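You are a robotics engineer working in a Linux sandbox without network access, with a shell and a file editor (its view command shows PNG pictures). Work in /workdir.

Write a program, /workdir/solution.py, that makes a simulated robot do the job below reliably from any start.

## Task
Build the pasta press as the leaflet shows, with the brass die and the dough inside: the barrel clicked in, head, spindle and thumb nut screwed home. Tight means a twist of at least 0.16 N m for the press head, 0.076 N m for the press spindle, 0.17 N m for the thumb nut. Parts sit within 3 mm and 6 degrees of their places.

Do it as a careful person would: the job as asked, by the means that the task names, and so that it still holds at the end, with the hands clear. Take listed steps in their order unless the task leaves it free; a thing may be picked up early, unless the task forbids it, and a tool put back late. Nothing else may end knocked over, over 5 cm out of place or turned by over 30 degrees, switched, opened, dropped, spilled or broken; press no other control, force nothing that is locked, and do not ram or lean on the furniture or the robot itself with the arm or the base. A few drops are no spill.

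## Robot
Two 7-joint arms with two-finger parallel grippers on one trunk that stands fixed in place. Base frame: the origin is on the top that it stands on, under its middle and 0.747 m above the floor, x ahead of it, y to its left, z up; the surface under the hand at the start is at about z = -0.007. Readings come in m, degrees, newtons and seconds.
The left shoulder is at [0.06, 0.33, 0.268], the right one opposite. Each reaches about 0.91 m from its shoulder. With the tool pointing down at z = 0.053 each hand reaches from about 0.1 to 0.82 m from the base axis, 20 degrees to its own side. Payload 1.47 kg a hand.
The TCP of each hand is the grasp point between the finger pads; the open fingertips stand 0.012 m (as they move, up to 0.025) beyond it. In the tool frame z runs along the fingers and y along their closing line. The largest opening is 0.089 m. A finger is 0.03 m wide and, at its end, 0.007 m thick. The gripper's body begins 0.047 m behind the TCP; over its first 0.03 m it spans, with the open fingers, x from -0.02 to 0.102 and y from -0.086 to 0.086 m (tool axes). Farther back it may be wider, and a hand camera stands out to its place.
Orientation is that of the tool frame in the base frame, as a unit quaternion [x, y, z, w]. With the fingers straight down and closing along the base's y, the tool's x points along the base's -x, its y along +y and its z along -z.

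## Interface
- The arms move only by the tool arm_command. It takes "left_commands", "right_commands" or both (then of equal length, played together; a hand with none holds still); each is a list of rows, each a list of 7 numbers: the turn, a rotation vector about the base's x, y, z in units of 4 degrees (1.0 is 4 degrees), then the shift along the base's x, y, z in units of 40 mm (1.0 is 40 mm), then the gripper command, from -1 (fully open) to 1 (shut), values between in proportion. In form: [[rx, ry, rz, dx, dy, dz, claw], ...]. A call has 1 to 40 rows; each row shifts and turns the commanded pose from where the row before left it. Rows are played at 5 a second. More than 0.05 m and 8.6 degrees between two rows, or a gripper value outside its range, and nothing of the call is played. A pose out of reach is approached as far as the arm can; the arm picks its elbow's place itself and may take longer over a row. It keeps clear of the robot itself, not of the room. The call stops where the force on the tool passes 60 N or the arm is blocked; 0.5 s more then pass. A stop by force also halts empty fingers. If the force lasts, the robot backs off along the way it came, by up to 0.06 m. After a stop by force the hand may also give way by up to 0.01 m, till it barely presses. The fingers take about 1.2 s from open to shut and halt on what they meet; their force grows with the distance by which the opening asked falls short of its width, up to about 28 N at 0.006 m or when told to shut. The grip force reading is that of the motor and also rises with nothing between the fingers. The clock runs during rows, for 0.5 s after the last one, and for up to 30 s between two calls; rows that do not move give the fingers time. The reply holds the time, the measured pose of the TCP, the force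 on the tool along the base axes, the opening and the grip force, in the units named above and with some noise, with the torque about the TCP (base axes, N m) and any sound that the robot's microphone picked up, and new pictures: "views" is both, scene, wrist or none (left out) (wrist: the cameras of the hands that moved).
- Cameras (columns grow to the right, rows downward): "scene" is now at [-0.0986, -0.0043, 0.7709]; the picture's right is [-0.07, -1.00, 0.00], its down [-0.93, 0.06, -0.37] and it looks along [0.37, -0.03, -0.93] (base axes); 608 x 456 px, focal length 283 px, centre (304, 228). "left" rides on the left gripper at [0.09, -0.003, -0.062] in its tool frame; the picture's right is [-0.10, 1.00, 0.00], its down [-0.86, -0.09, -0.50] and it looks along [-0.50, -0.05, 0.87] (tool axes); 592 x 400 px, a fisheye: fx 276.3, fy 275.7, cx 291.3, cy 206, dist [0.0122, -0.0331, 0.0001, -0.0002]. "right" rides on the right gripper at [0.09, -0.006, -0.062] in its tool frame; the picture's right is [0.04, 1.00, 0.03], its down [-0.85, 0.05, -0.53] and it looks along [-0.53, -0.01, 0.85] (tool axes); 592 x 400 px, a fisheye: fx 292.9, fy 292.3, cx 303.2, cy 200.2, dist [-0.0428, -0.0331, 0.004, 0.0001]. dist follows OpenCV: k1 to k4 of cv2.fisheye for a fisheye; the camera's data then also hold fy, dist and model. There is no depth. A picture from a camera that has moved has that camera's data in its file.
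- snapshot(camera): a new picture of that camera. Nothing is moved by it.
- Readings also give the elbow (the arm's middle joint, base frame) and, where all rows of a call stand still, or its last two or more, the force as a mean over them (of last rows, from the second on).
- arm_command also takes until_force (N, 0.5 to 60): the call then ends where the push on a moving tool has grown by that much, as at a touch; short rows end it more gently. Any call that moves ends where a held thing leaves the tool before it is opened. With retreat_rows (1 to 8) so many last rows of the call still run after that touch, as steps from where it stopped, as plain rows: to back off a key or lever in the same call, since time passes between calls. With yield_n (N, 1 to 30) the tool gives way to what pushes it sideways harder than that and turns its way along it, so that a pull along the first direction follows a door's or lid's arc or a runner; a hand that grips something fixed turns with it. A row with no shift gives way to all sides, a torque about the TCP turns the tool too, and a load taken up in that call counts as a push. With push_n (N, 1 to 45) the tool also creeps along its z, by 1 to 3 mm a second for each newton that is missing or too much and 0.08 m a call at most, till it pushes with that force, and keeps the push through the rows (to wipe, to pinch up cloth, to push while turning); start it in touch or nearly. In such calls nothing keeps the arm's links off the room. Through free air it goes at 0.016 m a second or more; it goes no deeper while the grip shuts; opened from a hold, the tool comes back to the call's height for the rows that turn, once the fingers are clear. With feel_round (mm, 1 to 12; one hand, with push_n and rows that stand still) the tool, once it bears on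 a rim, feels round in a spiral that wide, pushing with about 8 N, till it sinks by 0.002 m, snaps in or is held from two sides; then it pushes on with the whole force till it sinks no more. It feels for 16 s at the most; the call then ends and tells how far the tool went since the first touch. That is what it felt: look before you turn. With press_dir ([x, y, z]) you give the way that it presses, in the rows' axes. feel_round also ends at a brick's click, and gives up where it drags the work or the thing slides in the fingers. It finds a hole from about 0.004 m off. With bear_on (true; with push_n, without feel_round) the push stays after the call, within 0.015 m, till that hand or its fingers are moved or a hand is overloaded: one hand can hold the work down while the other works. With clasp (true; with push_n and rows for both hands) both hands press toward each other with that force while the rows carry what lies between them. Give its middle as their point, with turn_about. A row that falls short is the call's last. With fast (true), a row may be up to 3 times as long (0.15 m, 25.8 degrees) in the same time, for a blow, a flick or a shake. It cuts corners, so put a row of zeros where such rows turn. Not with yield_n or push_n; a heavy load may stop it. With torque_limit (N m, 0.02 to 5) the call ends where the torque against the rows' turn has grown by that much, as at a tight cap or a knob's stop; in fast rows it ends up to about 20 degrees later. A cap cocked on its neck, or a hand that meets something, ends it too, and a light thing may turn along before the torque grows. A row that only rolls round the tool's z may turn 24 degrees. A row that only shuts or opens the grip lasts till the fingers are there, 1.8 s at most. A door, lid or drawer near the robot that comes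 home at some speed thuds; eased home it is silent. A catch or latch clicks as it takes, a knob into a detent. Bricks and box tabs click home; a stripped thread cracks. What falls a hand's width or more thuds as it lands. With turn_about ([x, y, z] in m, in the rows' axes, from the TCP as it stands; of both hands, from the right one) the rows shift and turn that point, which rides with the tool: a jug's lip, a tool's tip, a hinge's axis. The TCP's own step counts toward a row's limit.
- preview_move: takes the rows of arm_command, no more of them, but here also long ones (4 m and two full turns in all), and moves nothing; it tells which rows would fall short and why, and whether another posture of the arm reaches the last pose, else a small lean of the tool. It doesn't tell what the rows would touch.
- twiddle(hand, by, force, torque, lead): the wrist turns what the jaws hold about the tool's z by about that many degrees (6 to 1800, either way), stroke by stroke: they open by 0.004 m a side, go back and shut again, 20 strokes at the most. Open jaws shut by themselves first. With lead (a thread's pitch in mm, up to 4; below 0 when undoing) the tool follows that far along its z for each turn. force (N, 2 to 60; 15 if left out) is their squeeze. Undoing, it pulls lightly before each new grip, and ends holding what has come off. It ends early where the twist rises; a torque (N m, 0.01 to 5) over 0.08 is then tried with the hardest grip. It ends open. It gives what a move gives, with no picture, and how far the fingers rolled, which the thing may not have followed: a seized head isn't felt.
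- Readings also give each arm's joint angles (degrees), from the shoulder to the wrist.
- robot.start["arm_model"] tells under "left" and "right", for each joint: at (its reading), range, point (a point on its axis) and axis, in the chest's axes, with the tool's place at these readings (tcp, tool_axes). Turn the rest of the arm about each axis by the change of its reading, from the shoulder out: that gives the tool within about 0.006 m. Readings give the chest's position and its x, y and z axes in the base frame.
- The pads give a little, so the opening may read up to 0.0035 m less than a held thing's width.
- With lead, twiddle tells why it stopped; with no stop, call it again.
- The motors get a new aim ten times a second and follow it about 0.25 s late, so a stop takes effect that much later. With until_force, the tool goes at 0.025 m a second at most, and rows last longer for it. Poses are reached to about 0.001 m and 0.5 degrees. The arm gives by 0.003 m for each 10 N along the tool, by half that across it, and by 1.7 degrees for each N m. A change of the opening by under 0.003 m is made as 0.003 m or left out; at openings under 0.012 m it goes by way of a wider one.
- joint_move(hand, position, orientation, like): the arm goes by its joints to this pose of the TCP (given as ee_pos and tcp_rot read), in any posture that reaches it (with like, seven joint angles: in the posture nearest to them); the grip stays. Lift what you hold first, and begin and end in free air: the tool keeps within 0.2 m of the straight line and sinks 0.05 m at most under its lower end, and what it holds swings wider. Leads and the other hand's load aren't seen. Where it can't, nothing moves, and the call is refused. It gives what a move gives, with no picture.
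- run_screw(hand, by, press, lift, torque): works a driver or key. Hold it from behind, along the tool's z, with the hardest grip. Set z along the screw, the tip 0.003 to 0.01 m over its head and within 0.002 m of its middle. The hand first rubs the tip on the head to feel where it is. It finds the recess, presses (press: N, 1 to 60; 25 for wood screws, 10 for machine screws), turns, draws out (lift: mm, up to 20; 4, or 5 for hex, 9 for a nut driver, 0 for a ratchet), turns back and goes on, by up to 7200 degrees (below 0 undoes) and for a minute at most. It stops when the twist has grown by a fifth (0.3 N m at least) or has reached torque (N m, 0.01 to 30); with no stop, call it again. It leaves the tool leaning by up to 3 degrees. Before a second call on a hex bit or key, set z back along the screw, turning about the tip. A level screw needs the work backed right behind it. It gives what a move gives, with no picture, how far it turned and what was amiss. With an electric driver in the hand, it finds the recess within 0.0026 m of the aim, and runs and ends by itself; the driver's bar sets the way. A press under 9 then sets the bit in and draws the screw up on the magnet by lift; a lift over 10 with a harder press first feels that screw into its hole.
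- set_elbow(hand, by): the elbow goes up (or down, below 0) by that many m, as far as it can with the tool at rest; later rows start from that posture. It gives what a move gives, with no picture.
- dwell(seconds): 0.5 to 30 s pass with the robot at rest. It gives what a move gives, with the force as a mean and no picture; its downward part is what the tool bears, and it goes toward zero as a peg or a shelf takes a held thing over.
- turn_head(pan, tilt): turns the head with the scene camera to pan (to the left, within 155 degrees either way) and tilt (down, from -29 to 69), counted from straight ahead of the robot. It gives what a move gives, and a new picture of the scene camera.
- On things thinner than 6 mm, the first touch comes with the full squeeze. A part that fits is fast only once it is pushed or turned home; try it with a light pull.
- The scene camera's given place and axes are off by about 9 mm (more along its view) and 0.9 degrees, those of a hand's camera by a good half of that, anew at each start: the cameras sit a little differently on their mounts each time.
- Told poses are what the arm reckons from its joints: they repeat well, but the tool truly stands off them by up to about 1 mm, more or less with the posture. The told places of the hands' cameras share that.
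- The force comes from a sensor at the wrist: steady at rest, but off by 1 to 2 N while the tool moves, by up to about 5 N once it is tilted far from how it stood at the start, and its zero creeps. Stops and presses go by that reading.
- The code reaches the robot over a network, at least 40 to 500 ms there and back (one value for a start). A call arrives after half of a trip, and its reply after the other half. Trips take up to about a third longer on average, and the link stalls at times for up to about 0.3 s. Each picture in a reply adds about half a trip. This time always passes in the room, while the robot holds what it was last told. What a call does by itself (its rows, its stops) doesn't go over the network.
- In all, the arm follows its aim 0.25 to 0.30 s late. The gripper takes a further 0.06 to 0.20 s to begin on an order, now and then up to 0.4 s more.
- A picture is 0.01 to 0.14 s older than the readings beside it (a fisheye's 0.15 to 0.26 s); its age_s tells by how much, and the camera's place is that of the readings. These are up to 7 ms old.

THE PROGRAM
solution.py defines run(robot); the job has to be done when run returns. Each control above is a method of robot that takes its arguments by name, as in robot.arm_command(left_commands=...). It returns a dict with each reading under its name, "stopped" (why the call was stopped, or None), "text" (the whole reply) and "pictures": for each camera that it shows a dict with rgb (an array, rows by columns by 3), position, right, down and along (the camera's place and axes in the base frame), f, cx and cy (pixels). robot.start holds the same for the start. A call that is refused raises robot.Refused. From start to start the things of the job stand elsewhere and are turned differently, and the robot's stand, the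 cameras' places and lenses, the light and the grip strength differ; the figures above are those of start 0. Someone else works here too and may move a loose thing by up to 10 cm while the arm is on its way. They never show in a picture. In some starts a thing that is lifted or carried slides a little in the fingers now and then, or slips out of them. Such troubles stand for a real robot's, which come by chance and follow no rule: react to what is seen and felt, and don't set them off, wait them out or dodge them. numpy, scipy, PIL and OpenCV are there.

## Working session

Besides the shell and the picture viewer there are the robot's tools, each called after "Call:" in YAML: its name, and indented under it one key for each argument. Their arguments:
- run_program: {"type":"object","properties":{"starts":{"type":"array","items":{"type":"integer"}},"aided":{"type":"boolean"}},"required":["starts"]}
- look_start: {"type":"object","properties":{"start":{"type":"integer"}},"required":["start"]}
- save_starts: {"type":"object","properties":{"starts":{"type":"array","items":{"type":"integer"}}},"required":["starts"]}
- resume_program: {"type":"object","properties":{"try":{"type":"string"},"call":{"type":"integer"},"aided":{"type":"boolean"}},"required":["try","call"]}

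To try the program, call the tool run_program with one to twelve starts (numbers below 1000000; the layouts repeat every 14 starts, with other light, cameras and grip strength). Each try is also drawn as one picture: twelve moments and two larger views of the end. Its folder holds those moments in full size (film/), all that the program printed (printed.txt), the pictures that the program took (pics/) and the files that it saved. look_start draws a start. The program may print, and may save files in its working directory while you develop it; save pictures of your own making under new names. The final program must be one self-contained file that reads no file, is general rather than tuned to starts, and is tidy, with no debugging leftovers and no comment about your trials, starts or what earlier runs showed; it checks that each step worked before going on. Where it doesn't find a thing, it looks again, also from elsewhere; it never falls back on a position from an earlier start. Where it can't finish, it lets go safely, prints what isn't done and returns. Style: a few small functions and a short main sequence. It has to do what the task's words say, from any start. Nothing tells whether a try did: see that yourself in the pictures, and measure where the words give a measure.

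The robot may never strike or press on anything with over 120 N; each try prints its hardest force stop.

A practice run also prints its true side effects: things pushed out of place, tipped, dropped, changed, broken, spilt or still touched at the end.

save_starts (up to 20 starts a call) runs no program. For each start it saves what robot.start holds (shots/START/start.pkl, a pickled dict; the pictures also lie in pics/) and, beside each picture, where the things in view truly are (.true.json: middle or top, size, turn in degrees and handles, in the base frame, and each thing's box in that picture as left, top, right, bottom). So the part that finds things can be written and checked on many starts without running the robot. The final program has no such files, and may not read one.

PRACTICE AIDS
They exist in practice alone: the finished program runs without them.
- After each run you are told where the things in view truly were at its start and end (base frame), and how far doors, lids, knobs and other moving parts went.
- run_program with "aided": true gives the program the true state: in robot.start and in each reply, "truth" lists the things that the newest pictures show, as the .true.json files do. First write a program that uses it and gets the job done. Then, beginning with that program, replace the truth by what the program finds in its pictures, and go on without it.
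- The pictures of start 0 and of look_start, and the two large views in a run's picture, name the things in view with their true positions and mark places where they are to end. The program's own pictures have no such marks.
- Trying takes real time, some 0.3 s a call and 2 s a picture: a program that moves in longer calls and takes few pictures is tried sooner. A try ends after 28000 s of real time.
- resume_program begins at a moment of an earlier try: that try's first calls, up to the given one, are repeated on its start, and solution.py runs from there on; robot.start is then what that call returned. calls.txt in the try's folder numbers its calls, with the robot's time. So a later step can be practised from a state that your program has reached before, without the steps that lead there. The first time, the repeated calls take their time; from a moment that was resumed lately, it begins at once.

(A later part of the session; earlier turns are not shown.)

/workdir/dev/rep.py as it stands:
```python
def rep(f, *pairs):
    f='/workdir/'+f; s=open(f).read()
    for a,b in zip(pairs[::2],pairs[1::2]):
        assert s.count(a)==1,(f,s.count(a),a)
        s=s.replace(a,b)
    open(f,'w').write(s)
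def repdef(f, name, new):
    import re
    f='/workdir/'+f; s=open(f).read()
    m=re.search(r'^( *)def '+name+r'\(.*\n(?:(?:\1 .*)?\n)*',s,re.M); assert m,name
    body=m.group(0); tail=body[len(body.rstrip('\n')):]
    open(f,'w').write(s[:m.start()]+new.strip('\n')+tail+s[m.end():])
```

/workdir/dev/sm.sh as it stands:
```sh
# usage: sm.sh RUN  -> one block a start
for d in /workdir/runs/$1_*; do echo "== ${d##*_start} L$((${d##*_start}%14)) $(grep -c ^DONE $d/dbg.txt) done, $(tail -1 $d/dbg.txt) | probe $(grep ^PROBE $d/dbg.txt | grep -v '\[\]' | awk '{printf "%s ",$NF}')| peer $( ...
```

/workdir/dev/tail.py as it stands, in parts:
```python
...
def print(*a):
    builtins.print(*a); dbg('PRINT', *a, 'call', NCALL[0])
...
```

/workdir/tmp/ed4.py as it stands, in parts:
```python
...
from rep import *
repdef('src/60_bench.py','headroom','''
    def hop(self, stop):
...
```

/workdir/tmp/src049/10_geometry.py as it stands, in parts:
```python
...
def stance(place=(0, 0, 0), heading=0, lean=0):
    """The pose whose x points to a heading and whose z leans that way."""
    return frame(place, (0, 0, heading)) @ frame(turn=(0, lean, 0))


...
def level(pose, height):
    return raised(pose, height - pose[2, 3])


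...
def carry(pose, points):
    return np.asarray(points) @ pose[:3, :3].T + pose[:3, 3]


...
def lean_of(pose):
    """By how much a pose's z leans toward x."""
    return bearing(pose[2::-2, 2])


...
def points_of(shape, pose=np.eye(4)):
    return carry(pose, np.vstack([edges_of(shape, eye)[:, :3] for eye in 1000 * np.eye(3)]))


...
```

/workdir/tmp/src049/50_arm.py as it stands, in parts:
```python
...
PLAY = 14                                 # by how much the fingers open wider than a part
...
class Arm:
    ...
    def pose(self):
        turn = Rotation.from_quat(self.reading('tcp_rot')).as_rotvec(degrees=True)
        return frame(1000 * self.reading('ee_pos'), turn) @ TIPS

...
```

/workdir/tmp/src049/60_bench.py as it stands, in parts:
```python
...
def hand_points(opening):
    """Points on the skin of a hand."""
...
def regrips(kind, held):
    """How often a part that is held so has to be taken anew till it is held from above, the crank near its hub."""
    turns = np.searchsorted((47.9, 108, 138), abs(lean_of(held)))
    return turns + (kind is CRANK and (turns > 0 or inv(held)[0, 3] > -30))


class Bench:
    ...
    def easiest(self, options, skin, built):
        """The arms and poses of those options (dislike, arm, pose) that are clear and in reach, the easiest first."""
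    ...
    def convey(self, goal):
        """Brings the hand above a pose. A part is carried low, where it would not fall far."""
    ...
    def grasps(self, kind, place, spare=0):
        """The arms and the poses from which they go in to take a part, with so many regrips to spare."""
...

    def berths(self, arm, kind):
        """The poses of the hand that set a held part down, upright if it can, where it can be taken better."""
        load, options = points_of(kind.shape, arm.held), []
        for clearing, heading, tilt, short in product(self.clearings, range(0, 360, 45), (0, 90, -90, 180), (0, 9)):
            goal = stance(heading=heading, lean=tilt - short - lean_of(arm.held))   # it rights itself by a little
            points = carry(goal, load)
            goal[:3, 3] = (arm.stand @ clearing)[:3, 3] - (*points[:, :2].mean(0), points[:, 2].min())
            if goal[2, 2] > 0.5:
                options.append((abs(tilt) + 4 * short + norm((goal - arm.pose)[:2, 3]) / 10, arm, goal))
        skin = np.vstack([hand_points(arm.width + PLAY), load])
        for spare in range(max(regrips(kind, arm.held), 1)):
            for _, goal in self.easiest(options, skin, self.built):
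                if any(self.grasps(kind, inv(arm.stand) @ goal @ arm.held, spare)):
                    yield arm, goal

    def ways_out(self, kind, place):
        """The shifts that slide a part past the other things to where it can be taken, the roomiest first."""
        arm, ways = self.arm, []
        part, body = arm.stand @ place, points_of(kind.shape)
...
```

```bash
cd /workdir && sh dev/sm.sh 049 2>/dev/null | tail -60 | cut -c1-200; grep -n "STEP thumb" runs/049_start4007/dbg.txt; awk '/STEP thumb/{f=1} f' runs/049_start4007/dbg.txt | cut -c1-190 | head -120
```

```text
== 4004 L0 8 done, real 3005 cpu 882 | probe -0.0 0.2 0.2 -0.3 -0.6 -0.4 | peer -0.03 0.40 0.20 0.04 | 0.48 0.57 | rubs 0
226 convey/hop/move l t494 (161.9 52.6 201.8 h-71.8 t15.5) F -0.1 -0.4 0.1 w21.5 1.1 heard: thud stopped in row 5 (left hand): the held thing left the tool; the commanded
PRINT brass die: it slipped out of the fingers call 226
299 convey/hop/swing l t662 (151.3 30.2 113.4 h-40.9 t0.7) F -0.4 0.0 0.1 w0.0 14.9 heard: thud stopped (left hand): the held thing left the tool; the commanded pose is n
PRINT brass die: it slipped out of the fingers call 299
PRINT rub brass die (131.9 -5.0 14.0 h108.6 t15.9) by [-20.   34.6] call 366
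PRINT brass die: no hand gets there call 397
PRINT crank: the hand met something on its way down call 678
PRINT crank: it has to be set down and taken anew call 747
PRINT The pasta press is built. call 884
== 4005 L1 8 done, real 1999 cpu 269 | probe -0.4 -0.7 21.9 -0.0 -0.2 -0.1 | peer 0.02 0.30 0.17 0.04 | 0.48 0.63 | rubs 0
   held barrel (499.2 350.3 122.0 h-139.1 t0.2) TRUE 500 350 z124..205 yaw 41 tilt 0 SLID [-1.4 -0.1 -8.7] [ 0.1 -0.1 -2. ] call 115
PRINT dough: it is not where it was call 191
PRINT The pasta press is built. call 559
== 4006 L2 8 done, real 1938 cpu 211 | probe -0.7 0.3 -0.1 1.0 1.3 1.6 | peer -0.03 0.34 0.13 0.01 | 0.49 0.54 | rubs 1
PRINT The pasta press is built. call 575
== 4007 L3 7 done, real 2523 cpu 587 | probe 0.0 -0.1 -0.2 -0.6 -0.8 | peer -0.06 0.31 0.12 0.00 | 0.42 0.55 | rubs 1
PRINT piston: it is not where it was call 300
PRINT piston: it slipped out of the fingers call 366
658 convey/hop/move r t1443 (234.8 -215.8 199.6 h66.1 t15.4) F -0.4 0.0 0.0 w0.0 16.7 heard: thud stopped in row 9 (right hand): the held thing left the tool; the command
PRINT thumb nut: it slipped out of the fingers call 658
PRINT thumb nut: it has to be set down and taken anew call 728
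734 convey/hop/swing r t1641 (181.0 -219.5 232.3 h134.2 t32.7) F 0.5 0.2 0.2 w0.0 22.4 heard: thud stopped (right hand): the held thing left the tool; the commanded pose 
735 let_go/grip/rest r t1642 (181.0 -219.6 232.3 h134.1 t32.6) F 0.44 0.2 0.17 w14.0 0.0 heard: thud, thud, thud
PRINT thumb nut: the fingers did not take it call 820
PRINT thumb nut: the fingers did not take it call 905
PRINT Stopped, as the thumb nut could not be fitted. Not fitted: thumb nut call 907
== 4008 L4 8 done, real 2861 cpu 699 | probe 0.1 0.1 21.3 0.4 0.8 0.7 | peer -0.02 0.41 0.19 0.01 | 0.50 0.55 | rubs 3
172 convey/hop/move l t411 (119.0 15.7 184.9 h-21.3 t-0.3) F -0.14 0.75 -0.31 w20.7 1.1 heard: thud stopped in row 8 (left hand): the held thing left the tool; the comman
PRINT barrel: it slipped out of the fingers call 172
PRINT rub barrel (116.5 135.4 30.9 h-38.7 t15.7) by [20.  34.6] call 232
PRINT barrel: no hand gets there call 258
PRINT barrel: it has to be set down and taken anew call 277
   held head (202.8 -28.2 160.1 h26.1 t3.9) TRUE 202 -29 z158..188 yaw -94 tilt 4 SLID [-0.  -0.1 -5.5] [-0.1  3.6 -0. ] call 528
PRINT The pasta press is built. call 734
== 4009 L5 8 done, real 1847 cpu 191 | probe 0.0 -0.4 23.2 0.2 0.2 0.4 | peer 0.03 0.44 0.16 -0.01 | 0.45 0.61 | rubs 2
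   held head (493.4 392.3 180.8 h-102.0 t0.2) TRUE 493 392 z180..210 yaw 168 tilt 0 SLID [ 0.4 -0.2 -4.9] [-0.1 -0.1  0. ] call 307
   held crank (559.7 432.0 270.7 h30.8 t5.1) TRUE 529 414 z270..325 yaw 31 tilt 4 SLID [-1.   0.7 -7.4] [1.  5.2 0.2] call 441
PRINT The pasta press is built. call 517
== 4010 L6 8 done, real 2335 cpu 408 | probe 0.9 -0.9 0.5 0.8 13.9 5.8 2.6 1.5 1.5 | peer 0.00 0.39 0.19 0.05 | 0.44 0.57 | rubs 2
PRINT piston: it is not where it was call 213
PRINT spindle: it did not screw home call 455
PRINT The pasta press is built. call 679
== 4011 L7 8 done, real 2124 cpu 325 | probe -0.2 -0.4 0.3 -0.6 -0.8 -0.6 | peer 0.06 0.48 0.22 0.07 | 0.48 0.60 | rubs 0
PRINT crank: it has to be set down and taken anew call 491
PRINT The pasta press is built. call 627
== 4013 L9 8 done, real 1934 cpu 199 | probe 0.8 0.2 24.2 0.0 -0.1 0.1 | peer 0.01 0.41 0.16 0.02 | 0.47 0.51 | rubs 1
   held brass die (207.0 -10.9 182.6 h-0.3 t-5.7) TRUE 206 -11 z180..201 yaw -81 tilt 6 SLID [ 3.2  0.2 -4.5] [ 0.3 -5.7  0.1] call 229
   held thumb nut (206.5 -10.6 275.4 h59.8 t2.0) TRUE 206 -11 z275..291 yaw -20 tilt 2 SLID [ 2.7  0.2 -2.7] [0.2 2.  0.1] call 542
PRINT The pasta press is built. call 568
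== 4015 L11 8 done, real 2204 cpu 300 | probe 0.1 -0.1 18.1 -0.1 -0.7 -0.6 | peer -0.02 0.42 0.18 0.01 | 0.50 0.64 | rubs 2
PRINT crank: it has to be set down and taken anew call 492
PRINT The pasta press is built. call 629
== 4016 L12 8 done, real 2016 cpu 236 | probe -0.2 0.3 25.8 0.5 0.7 0.8 | peer 0.00 0.33 0.17 0.03 | 0.49 0.59 | rubs 2
PRINT piston: it is not where it was call 235
PRINT The pasta press is built. call 568
== 4017 L13 8 done, real 1969 cpu 239 | probe -0.2 -0.3 17.7 0.8 1.4 1.3 | peer 0.02 0.37 0.21 0.05 | 0.51 0.62 | rubs 1
PRINT head: it is not where it was call 264
   held crank (271.0 -325.5 262.3 h23.9 t5.8) TRUE 240 -339 z262..316 yaw 24 tilt 5 SLID [ 1.3 -0.  -6.6] [-0.5  5.8 -0.2] call 470
PRINT The pasta press is built. call 545
599:STEP thumb nut call 641
STEP thumb nut call 641
642 reach_for/grip/rest r t1402 (185.8 -19.6 320.0 h127.8 t-0.1) F -0.14 0.11 0.23 w39.2 0.0 q 67 -27 0 124 0 83 -60 
643 reach_for/grip/rest l t1404 (340.1 330.0 319.6 h-0.2 t0.1) F -0.39 -0.49 -0.5 w39.2 0.1 q 0 -38 0 131 0 87 0 
644 convey/travel/swing r t1417 (228.4 -261.0 319.9 h66.6 t15.9) F -0.3 0.0 -0.1 w39.2 0.0 q 26 -45 5 133 -5 104 -37 
646 fetch/reach_for/move r t1420 (229.0 -260.9 139.6 h67.0 t16.3) F 0.08 0.26 -0.31 w39.2 0.1 q 27 -45 6 163 -5 75 -33 
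647 sight/look/rest r t1421 (229.1 -260.7 139.8 h67.0 t16.2) F -0.02 0.23 0.18 w39.2 0.1 q 27 -45 6 163 -5 75 -33 L94
   sight thumb nut (223.6 -271.5 -1.1 h-3.3 t0.0) TRUE 225 -271 z0..15 yaw -66 tilt 0 like 0.89
648 reach_for/lower/move r t1422 (228.1 -259.4 129.8 h66.5 t15.8) F 0.09 0.09 0.07 w39.2 0.1 q 28 -44 6 164 -4 73 -32 
649 lower/creep/feel r t1426 (228.1 -259.6 63.1 h66.5 t15.8) F -0.12 -0.14 0.17 w39.2 0.0 q 27 -35 7 171 -5 56 -30 
650 sight/look/rest r t1427 (228.2 -259.6 63.2 h66.5 t15.8) F -0.19 -0.12 0.31 w39.2 0.1 q 27 -35 7 171 -5 56 -30 L95
   sight thumb nut (223.8 -271.5 -0.7 h-3.3 t0.0) TRUE 225 -271 z0..15 yaw -66 tilt 0 like 0.86
651 fetch/reach_for/move r t1429 (229.2 -259.9 62.3 h67.1 t16.3) F -0.24 0.19 0.34 w39.2 0.0 q 27 -34 7 171 -6 56 -30 
652 reach_for/creep/feel r t1432 (222.2 -275.1 5.1 h66.6 t16.3) F -0.21 -0.28 0.05 w39.2 0.1 q 23 -22 7 176 -10 39 -28 
653 sight/look/rest r t1433 (222.3 -275.1 5.1 h66.6 t16.3) F -0.35 -0.28 0.15 w39.2 0.0 q 23 -22 7 176 -10 39 -28 L96
   sight thumb nut (223.9 -271.1 -0.3 h-3.3 t0.0) TRUE 225 -271 z0..15 yaw -66 tilt 0 like 0.80
654 take/grip/rest r t1435 (222.3 -274.9 5.1 h66.6 t15.9) F -0.4 -0.04 0.09 w26.0 27.4 q 23 -22 7 176 -10 39 -28 
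655 install/fetch/move r t1437 (225.2 -267.3 38.5 h66.6 t15.9) F -0.45 -0.09 -0.37 w26.0 28.1 q 25 -30 6 174 -6 50 -30 
656 regard/look/rest r t1438 (225.2 -267.4 38.5 h66.6 t15.9) F -0.41 -0.08 -0.48 w26.0 27.9 q 25 -31 6 174 -6 50 -30 L97
   held thumb nut (226.9 -263.4 33.2 h-3.3 t0.6) TRUE 228 -263 z33..48 yaw -66 tilt 0
657 convey/hop/swing r t1440 (234.8 -215.1 38.3 h66.1 t15.5) F -0.4 -0.2 -0.6 w26.0 27.8 q 35 -20 5 167 -6 48 -21 
658 convey/hop/move r t1443 (234.8 -215.8 199.6 h66.1 t15.4) F -0.4 0.0 0.0 w0.0 16.7 q 36 -40 4 150 -4 83 -26  heard: thud stopped in row 9 (right hand): the held thing left the tool; the c
PRINT thumb nut: it slipped out of the fingers call 658
659 let_go/grip/rest r t1444 (234.9 -215.5 199.5 h66.1 t15.5) F -0.22 0.04 -0.04 w14.0 0.0 q 36 -40 4 150 -4 83 -26 
660 free_hand/let_go/move r t1446 (239.8 -204.9 242.9 h66.1 t15.5) F -0.29 0.06 0.42 w14.0 0.1 q 36 -38 4 142 -3 90 -26 
661 survey/grip/rest l t1448 (340.1 330.0 319.5 h-0.2 t0.1) F -0.32 -0.51 -0.46 w88.8 0.0 q 0 -38 0 131 0 87 0 
663 travel/rise/move r t1450 (239.7 -205.2 319.9 h66.1 t15.5) F -0.34 -0.07 0.23 w14.0 0.0 q 35 -37 4 129 -4 102 -27 
664 use/travel/swing r t1451 (340.1 -330.1 319.9 h0.0 t0.3) F 0.0 0.1 0.0 w14.0 0.0 q 0 -38 0 131 0 87 0 
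665 convey/travel/swing l t1455 (186.1 -19.7 319.9 h139.7 t0.3) F -0.1 -0.4 -0.3 w88.8 0.1 q 68 -20 1 118 0 82 -150 
667 survey/tour/move l t1456 (187.1 -19.6 319.9 h140.2 t-0.3) F -0.28 -0.54 -0.46 w88.8 0.1 q 68 -20 1 118 0 82 -150 
668 tour/look/rest l t1458 (187.0 -19.6 319.9 h140.2 t-0.3) F -0.37 -0.49 -0.41 w88.8 0.1 q 68 -20 1 118 0 82 -150 L98
669 convey/travel/swing l t1460 (186.6 -19.5 319.5 h-160.2 t-0.4) F -0.5 -0.3 -0.3 w88.8 0.0 q 67 -20 1 118 0 82 -90 
671 survey/tour/move l t1461 (186.6 -20.3 320.5 h-160.3 t0.4) F -0.51 -0.23 -0.58 w88.8 0.0 q 68 -20 2 118 0 82 -90 
672 tour/look/rest l t1462 (186.6 -20.3 320.6 h-160.3 t0.4) F -0.47 -0.19 -0.66 w88.8 0.0 q 68 -20 2 118 0 82 -90 L99
673 convey/travel/swing l t1465 (186.6 -19.9 320.2 h-100.1 t0.2) F -0.3 -0.8 -0.5 w88.8 0.0 q 68 -20 1 118 0 82 -30 
675 survey/tour/move l t1466 (186.5 -20.0 320.2 h-100.2 t-0.3) F -0.5 -0.5 -0.42 w88.8 0.1 q 68 -20 1 118 0 82 -30 
676 tour/look/rest l t1467 (186.5 -20.0 320.2 h-100.2 t-0.3) F -0.51 -0.45 -0.42 w88.8 0.0 q 68 -20 1 118 0 82 -30 L100
677 convey/travel/swing l t1470 (186.6 -20.1 319.9 h-40.1 t-0.3) F -0.5 -0.4 -0.4 w88.8 0.1 q 65 -20 3 118 1 82 28 
679 survey/tour/move l t1471 (186.5 -18.9 319.8 h-40.2 t0.4) F -0.53 -0.32 -0.56 w88.8 0.0 q 65 -20 3 118 1 82 28 
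680 tour/look/rest l t1472 (186.4 -18.9 319.8 h-40.2 t0.4) F -0.55 -0.33 -0.56 w88.8 0.0 q 65 -20 3 118 1 82 28 L101
681 convey/travel/swing l t1474 (186.2 -19.5 319.6 h19.8 t-0.1) F -0.7 -0.2 -0.6 w88.8 0.1 q 66 -20 3 118 1 82 89 
683 survey/tour/move l t1476 (187.1 -19.9 320.9 h19.9 t-0.1) F -0.88 -0.47 -0.49 w88.8 0.0 q 66 -20 2 118 1 82 88 
684 survey/tour/move l t1477 (186.3 -19.6 319.3 h19.9 t0.4) F -0.83 -0.6 -0.36 w88.8 0.1 q 66 -20 2 118 1 81 88 
685 tour/look/rest l t1478 (186.3 -19.6 319.3 h19.9 t0.4) F -0.78 -0.57 -0.29 w88.8 0.1 q 66 -20 2 118 1 81 88 L102
686 convey/travel/swing l t1480 (186.5 -19.6 320.1 h79.9 t0.2) F -0.4 0.0 -1.1 w88.8 0.0 q 66 -20 3 118 1 82 149 
688 survey/tour/move l t1482 (186.5 -19.5 320.1 h79.8 t-0.5) F -0.46 -0.19 -0.85 w88.8 0.0 q 66 -20 3 117 1 82 148 
689 tour/look/rest l t1483 (186.4 -19.5 320.1 h79.8 t-0.5) F -0.43 -0.19 -0.84 w88.8 0.1 q 66 -20 3 117 1 82 148 L103
SPOT steel die 84 116 1.00; thumb nut 286 -223 0.62;
690 inspect/grip/rest r t1515 (340.1 -330.2 319.8 h0.2 t-0.1) F 0.05 0.15 0.12 w88.8 0.0 q 0 -38 0 131 0 87 0 
691 use/travel/swing l t1520 (340.4 330.1 319.4 h0.0 t0.2) F -0.6 -0.3 -0.7 w88.8 0.0 q 0 -38 0 131 0 87 0 
692 convey/travel/swing r t1521 (286.5 -224.2 320.1 h0.2 t-0.2) F 0.2 0.2 0.4 w88.8 0.1 q 25 -44 0 134 0 90 24 
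694 inspect/lower/move r t1523 (287.3 -224.5 129.6 h-0.2 t0.1) F 0.46 0.49 -0.01 w88.8 0.1 q 23 -41 0 164 0 57 24 
695 lower/creep/feel r t1527 (287.5 -224.2 69.7 h0.2 t0.3) F -0.05 0.18 0.18 w88.8 0.1 q 23 -32 1 170 1 42 23 
696 inspect/look/rest r t1528 (287.5 -224.1 69.8 h0.2 t0.3) F -0.1 0.09 0.27 w88.8 0.0 q 23 -32 1 170 1 42 23 L104
698 travel/rise/move r t1532 (286.9 -224.4 320.0 h0.2 t0.3) F -0.09 0.08 0.52 w88.8 0.1 q 23 -44 0 134 0 90 24 
699 convey/travel/swing r t1535 (287.0 -224.4 320.5 h119.9 t-0.2) F -0.1 0.2 0.3 w88.8 0.0 q 25 -44 0 134 0 90 -94 
701 inspect/lower/move r t1537 (286.9 -224.8 129.6 h120.3 t0.3) F 0.1 0.14 0.03 w88.8 0.1 q 26 -41 -1 164 -1 57 -94 
702 lower/creep/feel r t1541 (286.6 -224.3 70.0 h119.8 t-0.3) F -0.09 0.25 0.19 w88.8 0.0 q 26 -32 -2 170 -1 42 -93 
703 inspect/look/rest r t1542 (286.7 -224.3 70.1 h119.8 t-0.3) F -0.12 0.24 0.21 w88.8 0.0 q 26 -32 -2 170 -1 42 -93 L105
705 travel/rise/move r t1545 (286.4 -224.3 319.9 h119.8 t-0.3) F -0.27 0.04 0.48 w88.8 0.1 q 26 -44 -1 134 0 90 -94 
706 convey/travel/swing r t1551 (287.3 -224.8 319.8 h-119.9 t-0.1) F -0.1 0.2 0.2 w88.8 0.0 q 24 -44 0 134 0 90 144 
708 inspect/lower/move r t1553 (286.6 -223.6 130.0 h-119.7 t-0.1) F 0.19 0.06 -0.1 w88.8 0.0 q 23 -41 1 164 1 57 143 
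709 lower/creep/feel r t1557 (286.3 -224.6 69.3 h-120.4 t-0.1) F -0.03 0.01 0.28 w88.8 0.1 q 23 -32 1 170 1 42 144 
710 inspect/look/rest r t1558 (286.4 -224.6 69.4 h-120.3 t-0.1) F -0.14 0.02 0.33 w88.8 0.1 q 23 -32 1 170 1 42 144 L106
IDENT thumb nut 0.59 (286.5 -223.5 13.9 h176.7 t180.0) None
711 reach_for/grip/rest r t1563 (286.5 -224.5 69.3 h-120.3 t0.2) F -0.06 0.07 0.32 w38.8 0.1 q 23 -32 1 170 1 42 144 
712 reach_for/grip/rest l t1565 (340.6 329.8 319.5 h0.0 t0.2) F -0.6 -0.44 -0.84 w38.8 0.2 q 0 -38 0 131 0 87 0 
714 travel/rise/move r t1571 (286.2 -225.3 320.4 h-120.3 t0.2) F -0.45 -0.04 0.8 w38.8 0.0 q 23 -44 0 134 0 90 144 
715 convey/travel/swing r t1577 (277.9 -260.5 320.1 h76.5 t-47.9) F -0.1 0.5 0.3 w38.8 0.1 q 4 -64 -25 153 24 83 -86 
717 fetch/reach_for/move r t1579 (277.3 -260.2 140.0 h77.1 t-48.1) F 0.56 0.34 -0.07 w38.8 0.1 q 2 -55 -40 176 17 61 -108 
718 sight/look/rest r t1580 (277.3 -260.3 140.1 h77.0 t-48.1) F 0.16 0.59 0.48 w38.8 0.0 q 2 -55 -40 176 17 61 -108 L107
   sight thumb nut (286.5 -222.5 14.0 h176.7 t180.0) None like 0.84
719 reach_for/lower/move r t1582 (278.0 -259.4 130.0 h76.5 t-48.1) F 0.11 0.49 0.17 w38.8 0.0 q 2 -53 -41 177 17 58 -109 
720 lower/creep/feel r t1586 (278.1 -259.7 51.5 h77.0 t-47.7) F 0.27 0.34 0.47 w38.8 0.1 q 20 -35 -59 179 25 38 -128 
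721 sight/look/rest r t1587 (278.1 -259.7 51.5 h77.0 t-47.7) F 0.18 0.44 0.51 w38.8 0.0 q 20 -35 -59 179 25 38 -128 L108
   sight thumb nut (286.3 -222.7 14.3 h176.7 t180.0) None like 0.68
722 fetch/reach_for/move r t1589 (278.2 -259.9 52.8 h76.6 t-48.2) F 0.29 0.63 0.4 w38.8 0.1 q 21 -35 -60 178 25 39 -128 
723 reach_for/creep/feel r t1594 (286.7 -215.6 12.1 h76.6 t-48.1) F 0.55 0.91 0.37 w38.8 0.0 q 45 -75 -123 173 -76 39 -64 
724 sight/look/rest r t1595 (286.7 -215.6 12.1 h76.6 t-48.1) F 0.54 0.89 0.42 w38.8 0.0 q 45 -75 -123 173 -76 39 -64 L109
   sight thumb nut (286.4 -222.7 14.7 h176.7 t180.0) None like 0.70
725 take/grip/rest r t1597 (286.8 -215.7 12.1 h76.6 t-47.7) F 0.38 0.8 0.68 w26.0 28.1 q 45 -74 -123 173 -77 39 -63 
726 install/fetch/move r t1599 (280.9 -236.8 36.5 h76.6 t-47.7) F 0.26 0.44 -0.15 w26.0 27.9 q 33 -75 -112 176 -64 47 -71 
727 install/fetch/move r t1600 (282.0 -237.0 37.3 h76.6 t-47.7) F 0.35 0.61 -0.29 w26.0 27.9 q 34 -75 -111 176 -64 47 -70 
728 regard/look/rest r t1601 (282.0 -237.0 37.3 h76.6 t-47.7) F 0.35 0.62 -0.29 w26.0 27.5 q 34 -75 -111 176 -64 47 -70 L110
   held thumb nut (280.4 -243.8 40.0 h176.8 t-179.5) TRUE 281 -244 z25..40 yaw -153 tilt 180
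   TROUBLE in enter it has to be set down and taken anew call 728 TRUE 281 -244 z25..40 yaw -153 tilt 180
PRINT thumb nut: it has to be set down and taken anew call 728
729 convey/hop/move r t1632 (282.1 -237.6 142.9 h76.6 t-47.8) F 0.44 1.06 0.06 w26.0 27.7 q 26 -92 -79 176 -39 65 -60 
730 convey/hop/swing r t1634 (230.7 -277.0 142.0 h89.0 t-15.8) F 0.6 0.6 0.1 w26.0 27.7 q 6 -80 -11 178 3 75 -85 
731 convey/hop/move r t1636 (231.2 -277.1 217.4 h88.9 t-15.9) F -0.19 0.31 0.01 w26.0 27.9 q 8 -76 -9 165 5 84 -82 
732 convey/hop/swing r t1638 (233.2 -242.5 217.2 h107.0 t14.7) F -0.1 0.4 0.0 w26.0 28.0 q 34 -64 8 160 -7 82 -68 
733 convey/hop/move r t1639 (233.1 -242.7 232.1 h106.9 t14.4) F 0.36 0.26 0.15 w26.0 28.0 q 34 -63 8 158 -7 84 -69 
734 convey/hop/swing r t1641 (181.0 -219.5 232.3 h134.2 t32.7) F 0.5 0.2 0.2 w0.0 22.4 q 59 -59 19 157 -13 93 -65  heard: thud stopped (right hand): the held thing left the tool; the command
735 let_go/grip/rest r t1642 (181.0 -219.6 232.3 h134.1 t32.6) F 0.44 0.2 0.17 w14.0 0.0 q 59 -59 19 157 -13 93 -65  heard: thud, thud, thud
736 free_hand/let_go/move r t1644 (164.0 -202.6 270.0 h134.1 t32.6) F 0.26 0.25 0.56 w14.0 0.0 q 59 -55 21 149 -11 98 -65 
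737 survey/grip/rest l t1646 (340.5 329.9 319.4 h0.0 t0.2) F -0.48 -0.38 -0.62 w88.8 0.0 q 0 -38 0 131 0 87 0 
739 travel/rise/move r t1648 (163.7 -202.4 320.4 h134.1 t32.6) F 0.24 0.17 0.46 w14.0 0.1 q 57 -53 20 140 -13 104 -68 
740 use/travel/swing r t1650 (340.6 -330.2 320.2 h-0.3 t0.1) F 0.5 0.2 0.4 w14.0 0.1 q 0 -38 0 131 0 87 0 
741 convey/travel/swing l t1654 (186.0 -19.7 319.7 h140.0 t0.3) F -0.4 -0.3 -0.4 w88.8 0.1 q 68 -20 1 118 0 82 -150 
743 survey/tour/move l t1655 (187.2 -19.8 320.5 h139.6 t-0.3) F -0.34 -0.14 -0.48 w88.8 0.0 q 68 -20 1 118 0 82 -151 
744 tour/look/rest l t1656 (187.2 -19.8 320.5 h139.6 t-0.3) F -0.36 -0.15 -0.54 w88.8 0.0 q 68 -20 1 118 0 82 -151 L111
745 convey/travel/swing l t1658 (186.7 -19.5 320.1 h-160.3 t-0.2) F -0.2 0.4 -0.5 w88.8 0.1 q 68 -20 1 118 0 82 -90 
747 survey/tour/move l t1660 (186.7 -19.6 319.9 h-160.2 t0.3) F -0.28 -0.12 -0.57 w88.8 0.1 q 68 -20 1 118 0 82 -90 
748 tour/look/rest l t1661 (186.7 -19.6 320.0 h-160.2 t0.3) F -0.32 -0.17 -0.64 w88.8 0.1 q 68 -20 1 118 0 82 -90 L112
749 convey/travel/swing l t1663 (186.4 -19.9 319.9 h-100.1 t-0.2) F -0.3 0.2 -0.3 w88.8 0.1 q 67 -20 1 118 0 82 -30 
751 survey/tour/move l t1664 (186.5 -19.9 319.9 h-100.2 t0.1) F -0.37 0.16 -0.35 w88.8 0.1 q 67 -20 1 118 0 82 -30 
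752 tour/look/rest l t1666 (186.5 -19.9 319.9 h-100.2 t0.1) F -0.35 0.14 -0.38 w88.8 0.0 q 67 -20 1 118 0 82 -30 L113
753 convey/travel/swing l t1668 (186.4 -19.7 319.7 h-40.2 t-0.2) F -0.6 -0.3 -0.5 w88.8 0.0 q 66 -20 3 118 1 82 29 
755 survey/tour/move l t1669 (186.3 -19.8 319.8 h-40.3 t-0.1) F -0.56 -0.27 -0.51 w88.8 0.0 q 66 -20 3 118 1 82 28 
756 tour/look/rest l t1670 (186.4 -19.8 319.8 h-40.3 t-0.1) F -0.57 -0.29 -0.51 w88.8 0.1 q 66 -20 3 118 1 82 28 L114
757 convey/travel/swing l t1673 (186.8 -19.5 319.7 h19.8 t0.2) F -0.4 -0.1 -0.6 w88.8 0.0 q 67 -20 1 118 0 82 89 
759 survey/tour/move l t1674 (186.4 -20.5 320.6 h19.7 t0.3) F -0.17 0.29 -0.49 w88.8 0.1 q 67 -20 1 118 0 82 89 
760 tour/look/rest l t1675 (186.4 -20.5 320.6 h19.7 t0.3) F -0.15 0.32 -0.44 w88.8 0.1 q 67 -20 1 118 0 82 89 L115
761 convey/travel/swing l t1678 (186.3 -19.7 320.2 h79.9 t0.2) F -0.1 -0.4 -0.6 w88.8 0.2 q 65 -20 3 118 1 82 148 
763 survey/tour/move l t1679 (186.5 -19.7 320.2 h79.8 t-0.1) F -0.22 -0.35 -0.46 w88.8 0.0 q 66 -20 3 118 1 82 148 
764 tour/look/rest l t1680 (186.5 -19.7 320.3 h79.8 t-0.1) F -0.27 -0.35 -0.46 w88.8 0.0 q 66 -20 3 118 1 82 148 L116
SPOT steel die 84 116 1.00;
765 survey/grip/rest l t1711 (186.5 -19.7 320.3 h79.8 t-0.1) F -0.33 -0.34 -0.4 w88.8 0.0 q 66 -20 3 118 1 82 148 
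766 convey/travel/swing l t1718 (197.2 170.5 320.2 h160.7 t0.2) F -0.2 -0.2 -0.7 w88.8 0.0 q 51 -52 0 138 0 94 -149 
768 survey/tour/move l t1719 (197.3 170.4 320.3 h160.7 t0.2) F -0.06 -0.12 -0.56 w88.8 0.0 q 51 -52 0 138 0 94 -149 
769 tour/look/rest l t1721 (197.3 170.4 320.3 h160.7 t0.2) F -0.09 -0.16 -0.57 w88.8 0.0 q 51 -52 0 138 0 94 -149 L117
```

```bash
cd /workdir && cat tmp/mc.py; cat tmp/mcn.py | head -40; cat tmp/mcs.py
```

```text
exec(open('/workdir/tmp/t13.py').read().split('def one')[0])
from functools import lru_cache
_hp=hand_points; hand_points=lambda o: _hpc(round(o))
_hpc=lru_cache(None)(lambda o:_hp(o))
_pts=lru_cache(None)(lambda k:points_of(k.shape))
_dist=distance
def fastgap(self,arm,goal,skin,built):
    P=np.float32(carry(goal,skin)); best=99
    for pose,shape in self.obstacles(arm,goal,built):
        I=np.float32(inv(pose))
        if len(P)>200 and _dist(shape,carry(I,P[::23])).min()>min(best,40)+45: continue
        best=min(best,_dist(shape,carry(I,P)).min())
    return best
Bench.gap=fastgap
TILT={BARREL:[90]*6+[0],DIE:[0]*6+[90],DOUGH:[0,90,90],PISTON:[0]*4+[90],HEAD:[0,0,180,180,90],SPINDLE:[84],CRANK:[0,90],NUT:[0,0,180,180,90]}
def land(b,k,home,rng):
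    arm=b.arms[0]; st=arm.stand; far=st@frame((150,0,0))
    def g(p): return b.gap(arm,far,carry(inv(far)@st@p,_pts(k)),b.built)
    tilt=rng.choice(TILT[k]); R_=rests(k,tilt)
    while True:
        d=norm(home[:2,3]); xy=home[:2,3]*rng.uniform(min(60,d),d)/d+rng.normal(0,40,2)
        p=stance((*xy,0),rng.uniform(0,360))@R_[0]
        if tilt in(84,90): p=p@stance(heading=rng.choice([90,-90])+(rng.uniform(-40,40) if k is BARREL else 0))
        if g(p)>0: break
    if tilt==90 and k in(BARREL,DOUGH,DIE,PISTON):
        u=np.cross(p[:3,2],(0,0,rng.choice([-1,1])))
        for _ in range(int(rng.uniform(0,70 if k is not BARREL else 25))):
            if g(frame(2*u)@p)<0 or p[0,3]<-170: break
            p=frame(2*u)@p
    return tilt,p
def setup(li,ki,seed):
    b=mk(SURV[1+li]); b.barred=[]; st=b.arm.stand; rng=np.random.default_rng([li,ki,seed])
    for k in PARTS[:ki]:
        b.places.pop(k); s=b.seats(b.arms[0],k); b.built[k]=raised(inv(st)@s[rng.integers(len(s))],k.heights[2]-k.heights[1])
    k=PARTS[ki]; return b,k,*land(b,k,b.places.pop(k),rng)
def put(arm,q):
    T=arm.forward(q)[0]@inv(TIPS); arm.reply=dict(arm.reply); s=arm.side
    arm.reply.update({s+'_joint angles':q,s+'_ee_pos':T[:3,3]/1000,s+'_tcp_rot':Rotation.from_matrix(T[:3,:3]).as_quat()})
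Arm.swing=put; Arm.move=lambda arm,g,pace=0: put(arm,arm.solve(g))
def ferry(b,arm,k,g,goal,story):
    b.arm=arm; arm.load=k; g=backed(g,-POISE); put(arm,arm.solve(g))
    with suppress(Trouble): put(arm,arm.solve(raised(backed(g,30),5)))
    Arm.travel=lambda a,g: story.append('HIGH'); b.convey(goal); arm.load=None
def one(a):
    b,k,tilt,p=setup(*a); t=time.time(); p0=p; story=[]; st=b.arm.stand
    for it in range(6):
        if len(k.shape)==1 and p[2,2]<.5 and not any(b.grasps(k,p)): p=p@frame((0,0,top_of(k)),(180,0,0))
        o=next(chain(b.grasps(k,p),b.grasps(k,p,4)),None)
        if o is None:
            sk=hand_points(k.width/2*(abs(p[2,2])<.5)); n=0
            for s in b.ways_out(k,p):
                n+=1; o=next(b.perches(k,p,s,sk),None)
                if o: break
            if o is None: story.append('NOPERCH' if n else 'NOWAY'); break
            p=inv(st)@s@st@p; story.append('s%d/%d'%(norm(s[:3,3]),round(-np.degrees(np.arcsin(o[1][2,0]))))); continue
        arm,g=o; arm.held=inv(backed(g,-POISE))@arm.stand@p; story.append('g%d'%round(-np.degrees(np.arcsin(g[2,0]))))
        arm.reply=dict(arm.reply); arm.reply[arm.side+'_gripper_width']=k.width*arm.scale/1000
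        if not regrips(k,arm.held) and any(b.entries(arm,k,arm.held)): ferry(b,arm,k,g,next(b.entries(arm,k,arm.held))[1],story); story.append('ok'); break
        put(arm,arm.solve(backed(g,-POISE))); o=next(b.berths(arm,k),None)
        if o is None: story.append('NOBERTH'); break
        ferry(b,arm,k,g,o[1],story); p=inv(arm.stand)@o[1]@arm.held; story.append('b%d'%round(np.degrees(np.arccos(np.clip(p[2,2],-1,1)))))
    r=(a,int(SURV[1+a[0]].split('start')[1])%14,k.name,int(tilt),carry(p0,(0,0,top_of(k)/2))[:2].round().astype(int).tolist(),' '.join(story),round(time.time()-t))
    print(*r,sep='|',flush=True); return r
if __name__=='__main__':
    jobs=eval(sys.argv[1]); pmap(one,jobs)
exec(open('/workdir/tmp/mc.py').read().split("if __name__")[0])
land=lambda b,k,home,rng:(0,home)
if __name__=='__main__': pmap(one,eval(sys.argv[1]))
import sys,collections
C=collections.defaultdict(collections.Counter)
for l in open(sys.argv[1]):
    p=l.strip().split('|')
    if len(p)<7: print(l[:150].rstrip()); continue
    C[p[2],p[3]][p[5].split()[-1]]+=1
for k in sorted(C): print(*k,dict(C[k]),end='; ')
print('\nTOTAL',sum(C.values(),collections.Counter()))
```

```bash
cd /workdir && cat dev/rep.py; cat dev/env.py; cat tmp/t13.py | head -30; python3 - <<'E'
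import re
s=open('/workdir/tmp/mc.py').read()
s=s.replace("b.convey(goal); arm.load=None","p0=arm.pose; b.convey(goal); arm.load=None; story.append('[d%d z%d]'%(norm((goal-p0)[:2,3]),arm.pose[2,3]))")
open('/workdir/tmp/mc.py','w').write(s)
E
export OMP_NUM_THREADS=1; time python3 tmp/mc.py "[(l,7,s) for l in range(14) for s in range(3)]" > tmp/nut_a.txt 2>&1; grep -v "|0|\[" tmp/nut_a.txt | cut -c1-170
```

```text
def rep(f, *pairs):
    f='/workdir/'+f; s=open(f).read()
    for a,b in zip(pairs[::2],pairs[1::2]):
        assert s.count(a)==1,(f,s.count(a),a)
        s=s.replace(a,b)
    open(f,'w').write(s)
def repdef(f, name, new):
    import re
    f='/workdir/'+f; s=open(f).read()
    m=re.search(r'^( *)def '+name+r'\(.*\n(?:(?:\1 .*)?\n)*',s,re.M); assert m,name
    body=m.group(0); tail=body[len(body.rstrip('\n')):]
    open(f,'w').write(s[:m.start()]+new.strip('\n')+tail+s[m.end():])
import pickle,time,sys,glob,os,copy
for f in sorted(glob.glob('/workdir/src/[0-9]*.py')): exec(compile(open(f).read(),f,'exec'))
np.set_printoptions(precision=2,suppress=True,linewidth=200)
sys.path.insert(0,'/workdir/dev'); from geo import tile
def draw(view,shape,pose,cover=(),k=3,pad=12,size=None,text=''):
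    pts,px,n=view.trace(inv(view.pose)@pose,shape,cover)
    x0,y0=int(max(px.real.min()-pad,0)),int(max(px.imag.min()-pad,0))
    im=view.lens['rgb'][y0:int(px.imag.max()+pad),x0:int(px.real.max()+pad),::-1]
    if im.size==0: return np.zeros((10,10,3),np.uint8)
    if size: k=size/max(im.shape[:2])
    im=cv2.resize(im,None,fx=k,fy=k,interpolation=cv2.INTER_CUBIC)
    for p in px: cv2.circle(im,(int((p.real-x0+.5)*k),int((p.imag-y0+.5)*k)),int(len(im)>200),(0,255,0),-1)
    im=im[::-1,::-1].copy() if 'dist' in view.lens else im
    cv2.putText(im,text,(2,12),0,.45,(0,255,255),1)
    return im
def dims(make,p0,obs,cover=(),w=3,its=6):
    """make(p)->shape; obs: list of (view,pose). Gauss-Newton on the dimensions."""
    p=np.array(p0,float)
    for it in range(its):
        J=[];R=[];W=[]
        for v,pose in obs:
            local=inv(v.pose)@pose; eye=inv(local)[:3,3]
            al=lambda q: np.vstack([e for s in make(q) for e in s.edges(eye)])[:,:3]
            A=al(p); pts,px,n=v.trace(local,make(p),cover)
            idx=norm(A[None]-pts[:,None],axis=2).argmin(1)
            f,t=nearest_edges(v,px,n,w)
            cols=[]
            for e in np.eye(len(p)):
                B=al(p+1e-4*e)
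                cols.append(((v.project(carry(local,B[idx]))-px)/n).real*1e4 if len(B)==len(A) else 0*t)
            J.append(np.transpose(cols));R.append(((px-f)/n).real);W.append(t)
        J=np.vstack(J);R=np.concatenate(R);W=np.concatenate(W)/(1+(R/(1.5 if it<3 else .7))**2)
        H=J.T*W@J; p-=np.linalg.solve(H+.3*np.eye(len(p)),J.T@(W*R))
    return p
import json
STARTS=sorted((int(d) for d in os.listdir('/workdir/shots')),key=lambda s:(s%14,s))
def shot(s):
    st=pickle.load(open(f'/workdir/shots/{s}/start.pkl','rb')); T={}
    for f in glob.glob(f'/workdir/shots/{s}/pics/*.true.json'):
        for t in json.load(open(f))['things']: T[t['name']]=t
    return st,T
cv2.setNumThreads(1)
from multiprocessing import Pool
def pmap(f,xs):
    with Pool(2) as P: return P.map(f,xs,1)
def load(d):
    L=pickle.load(open(d+'/log.pkl','rb')); T={}
    for r in L:
        for t in r.get('truth',[]): T.setdefault(t['name'],t)
    return L,T
SURV=sorted(glob.glob('/workdir/runs/02[67]_*'))
TN={'barrel':'press barrel','dough':'pasta dough','piston':'press piston','head':'press head','spindle':'press spindle','crank':'press crank'}
def true_pose(kind,T,stand):
    t=T.get(TN.get(kind.name,kind.name))
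    if t is None: return None
    S=norm(stand[:,0]); P=stance((t['centre'][0]*1e3,t['centre'][1]*1e3,stand[2,3]),t['yaw'])@sized(S)
    return P@frame((37,0,0)) if kind is CRANK else P
def survey_views(d,hands=('left','right'),pick=lambda vp:True):
    L,T=load(d); C=pickle.load(open('/workdir/tmp/cals.pkl','rb'))[d]
    V=[]
    for h in hands:
        for r in L:
            if h in C and 'vp' in r and h in r['pictures'] and pick(r['vp']):
                v=View(r['pictures'][h],C[h][1]); v.vp=r['vp']; v.h=h; V.append(v)
    return V,T,C
KIND={k.name:k for k in PARTS+[SPARE]}
def looks(run,tagpart=''):
    for d in sorted(glob.glob(f'/workdir/runs/{run}*')):
        for r in pickle.load(open(d+'/log.pkl','rb')):
            if 'mount' in r and tagpart in r['tag']:
                r['s']=d.split('start')[1]; yield r
def vw(r): return View(list(r['pictures'].values())[0],r['mount'])
def tr(r,kind): return {t['name']:t for t in r['truth']}.get(TN.get(kind.name,kind.name))
def tp(r,kind): return true_pose(kind,{t['name']:t for t in r['truth']},r['stand'])
exec(open('/workdir/dev/env.py').read())
class R: pass
def mk(d):
    L,T=load(d); C=pickle.load(open('/workdir/tmp/cals.pkl','rb'))[d]
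    r=R(); r.start=L[0]; b=Bench.__new__(Bench); b.arms=[Arm(r,h,C[h][0]) for h in C]; st=b.arms[0].stand; b.arm=b.arms[0]
    b.places={k:inv(st)@true_pose(k,T,st) for k in PARTS+[SPARE]}; b.built={}; b.bases={SPINDLE:b.places[SPINDLE]}
    b.clearings=[(a + c) / 2 for a, c in combinations(b.places.values(), 2)] + [*b.places.values()]
    return b
def desc(arm,g): return '%s%3d %4d %3d e%2d'%(arm.side[0],arm.span(g),wrapped(bearing(g[:,0])-arm.outward(g)),round(-np.degrees(np.arcsin(g[2,0]))),abs(arm.solve(g)[2]))
def one(d):
    b=mk(d); row=[]; t=time.time(); st=b.arm.stand
    for k in PARTS:
        pl=b.places.pop(k); o=next(b.grasps(k,pl,True),None)
        if o is None: row.append('      NONE       ')
        else:
            arm,g=o
            row.append(desc(*o)+(' x%d'%(inv(arm.stand@pl)@g)[0,3] if k is CRANK else ''))
        b.built[k]=raised(inv(st)@b.seats(b.arms[0],k)[-1],k.heights[2]-k.heights[1])
    return '%2d '%(int(d.split('start')[1])%14)+'|'.join(row)+' %ds'%(time.time()-t)
if __name__=='__main__':
    for t in pmap(one,SURV[1:]): print(t)
(0, 7, 0)|6|thumb nut|180|[2, -143]|g-48 [d125 z31] b99 g-56 [d233 z299] ok|9
(0, 7, 2)|6|thumb nut|180|[116, -161]|g-48 [d216 z31] b99 g-56 [d267 z314] ok|10
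(2, 7, 1)|2|thumb nut|180|[-11, -144]|g-48 HIGH [d32 z59] b99 g-32 NOBERTH|35
(2, 7, 2)|2|thumb nut|90|[-37, -176]|NOPERCH|13
(5, 7, 0)|7|thumb nut|90|[-19, -86]|s40/8 g0 NOBERTH|19
(4, 7, 2)|4|thumb nut|180|[-23, -98]|g-48 [d91 z57] b99 g-32 [d105 z29] b90 g-48 [d136 z252] ok|30
(5, 7, 2)|7|thumb nut|90|[-40, -126]|g8 [d294 z289] b90 g-48 HIGH [d161 z35] ok|12
(7, 7, 0)|12|thumb nut|180|[45, -77]|g-48 [d133 z44] b99 g-56 [d172 z297] ok|9
(6, 7, 1)|11|thumb nut|180|[56, -130]|g-48 [d64 z93] b99 g0 [d19 z47] b90 g-48 [d234 z288] ok|22
(7, 7, 2)|12|thumb nut|180|[15, -135]|g-48 [d73 z29] b99 g-56 [d198 z282] ok|8
(8, 7, 2)|13|thumb nut|180|[-13, -165]|g-48 [d80 z28] b99 g-56 [d262 z311] ok|10
(9, 7, 2)|0|thumb nut|90|[12, -252]|g-24 [d146 z47] b90 g-48 [d140 z315] ok|9
(10, 7, 0)|8|thumb nut|90|[71, -87]|s40/0 g0 [d179 z136] b90 g-48 [d161 z301] ok|10
(10, 7, 2)|8|thumb nut|180|[-4, -79]|s40/-24 g-48 [d46 z31] b99 g-32 [d113 z33] b90 g-48 [d136 z301] ok|37
(11, 7, 2)|1|thumb nut|180|[33, -84]|NOPERCH|29
(12, 7, 1)|5|thumb nut|90|[63, -211]|NOPERCH|9
(12, 7, 2)|5|thumb nut|180|[17, -144]|g-56 [d50 z25] b90 g-48 [d150 z297] ok|8
(13, 7, 1)|10|thumb nut|180|[17, -162]|g8 [d34 z44] b180 g-48 [d325 z284] b99 g-56 [d134 z297] ok|116
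real	5m30.549s
user	8m57.090s
sys	0m0.450s
```

```bash
cd /workdir && python3 - <<'E'
exec(open('dev/rep.py').read())
repdef('src/60_bench.py','berths','''
    def berths(self, arm, kind):
        """The poses of the hand that set a held part down where it can be taken better: near and upright if it can."""
        load, options, here = points_of(kind.shape, arm.held), [], level(arm.pose, arm.stand[2, 3])
        spots = [here, *(arm.stand @ clearing for clearing in self.clearings)]
        for spot, heading, tilt, short in product(spots, range(0, 360, 45), (0, 90, -90, 180), (0, 9)):
            goal = stance(heading=heading, lean=tilt - short - lean_of(arm.held))   # it rights itself by a little
            points = carry(goal, load)
            goal[:3, 3] = spot[:3, 3] - (*points[:, :2].mean(0), points[:, 2].min())
            if goal[2, 2] > 0.5:
                options.append((abs(tilt) + 4 * short + norm((goal - here)[:2, 3]) / 10, arm, goal))
        skin = np.vstack([hand_points(arm.width + PLAY), load])
        for far, spare in product((False, True), range(max(regrips(kind, arm.held), 1))):
            some = [option for option in options if (norm((option[2] - here)[:2, 3]) > 160) == far]
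            for _, goal in self.easiest(some, skin, self.built):
                if any(self.grasps(kind, inv(arm.stand) @ goal @ arm.held, spare)):
                    yield arm, goal
''')
E
export OMP_NUM_THREADS=1; J=$(python3 - <<'E'
print([eval(l.split('|')[0]) for l in open('/workdir/tmp/nut_a.txt') if l.split('|')[3]!='0'])
E
); time timeout 570 python3 tmp/mc.py "$J" > tmp/nut_b.txt 2>&1; cut -c1-170 tmp/nut_b.txt
```

```text
(0, 7, 2)|6|thumb nut|180|[116, -161]|g-48 [d133 z61] b99 g-56 [d225 z314] ok|6
(0, 7, 0)|6|thumb nut|180|[2, -143]|g-48 [d125 z31] b99 g-56 [d233 z299] ok|8
(2, 7, 2)|2|thumb nut|90|[-37, -176]|NOPERCH|13
(5, 7, 0)|7|thumb nut|90|[-19, -86]|s40/8 g0 [d8 z139] b90 g-48 [d131 z304] ok|10
(2, 7, 1)|2|thumb nut|180|[-11, -144]|g-48 [d26 z74] b99 g-32 NOBERTH|31
(5, 7, 2)|7|thumb nut|90|[-40, -126]|g8 [d294 z289] b90 g-48 HIGH [d161 z35] ok|17
(4, 7, 2)|4|thumb nut|180|[-23, -98]|g-48 [d91 z57] b99 g-32 [d105 z29] b90 g-48 [d136 z252] ok|24
(7, 7, 0)|12|thumb nut|180|[45, -77]|g-48 [d133 z44] b99 g-56 [d172 z297] ok|7
(7, 7, 2)|12|thumb nut|180|[15, -135]|g-48 [d73 z29] b99 g-56 [d198 z282] ok|7
(6, 7, 1)|11|thumb nut|180|[56, -130]|g-48 [d17 z63] b99 g0 [d93 z47] b90 g-48 [d234 z288] ok|14
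(8, 7, 2)|13|thumb nut|180|[-13, -165]|g-48 [d80 z28] b99 g-56 [d262 z311] ok|9
(9, 7, 2)|0|thumb nut|90|[12, -252]|g-24 [d146 z47] b90 g-48 [d140 z315] ok|7
(10, 7, 0)|8|thumb nut|90|[71, -87]|s40/0 g0 [d179 z136] b90 g-48 [d161 z301] ok|16
(10, 7, 2)|8|thumb nut|180|[-4, -79]|s40/-24 g-48 [d46 z31] b99 g-32 [d113 z33] b90 g-48 [d136 z301] ok|34
(12, 7, 1)|5|thumb nut|90|[63, -211]|NOPERCH|9
(11, 7, 2)|1|thumb nut|180|[33, -84]|NOPERCH|30
(12, 7, 2)|5|thumb nut|180|[17, -144]|g-56 [d50 z25] b90 g-48 [d150 z297] ok|7
(13, 7, 1)|10|thumb nut|180|[17, -162]|g8 [d34 z44] b180 g-48 [d325 z284] b99 g-56 [d134 z297] ok|43
real	2m45.085s
user	4m38.157s
sys	0m0.252s
```

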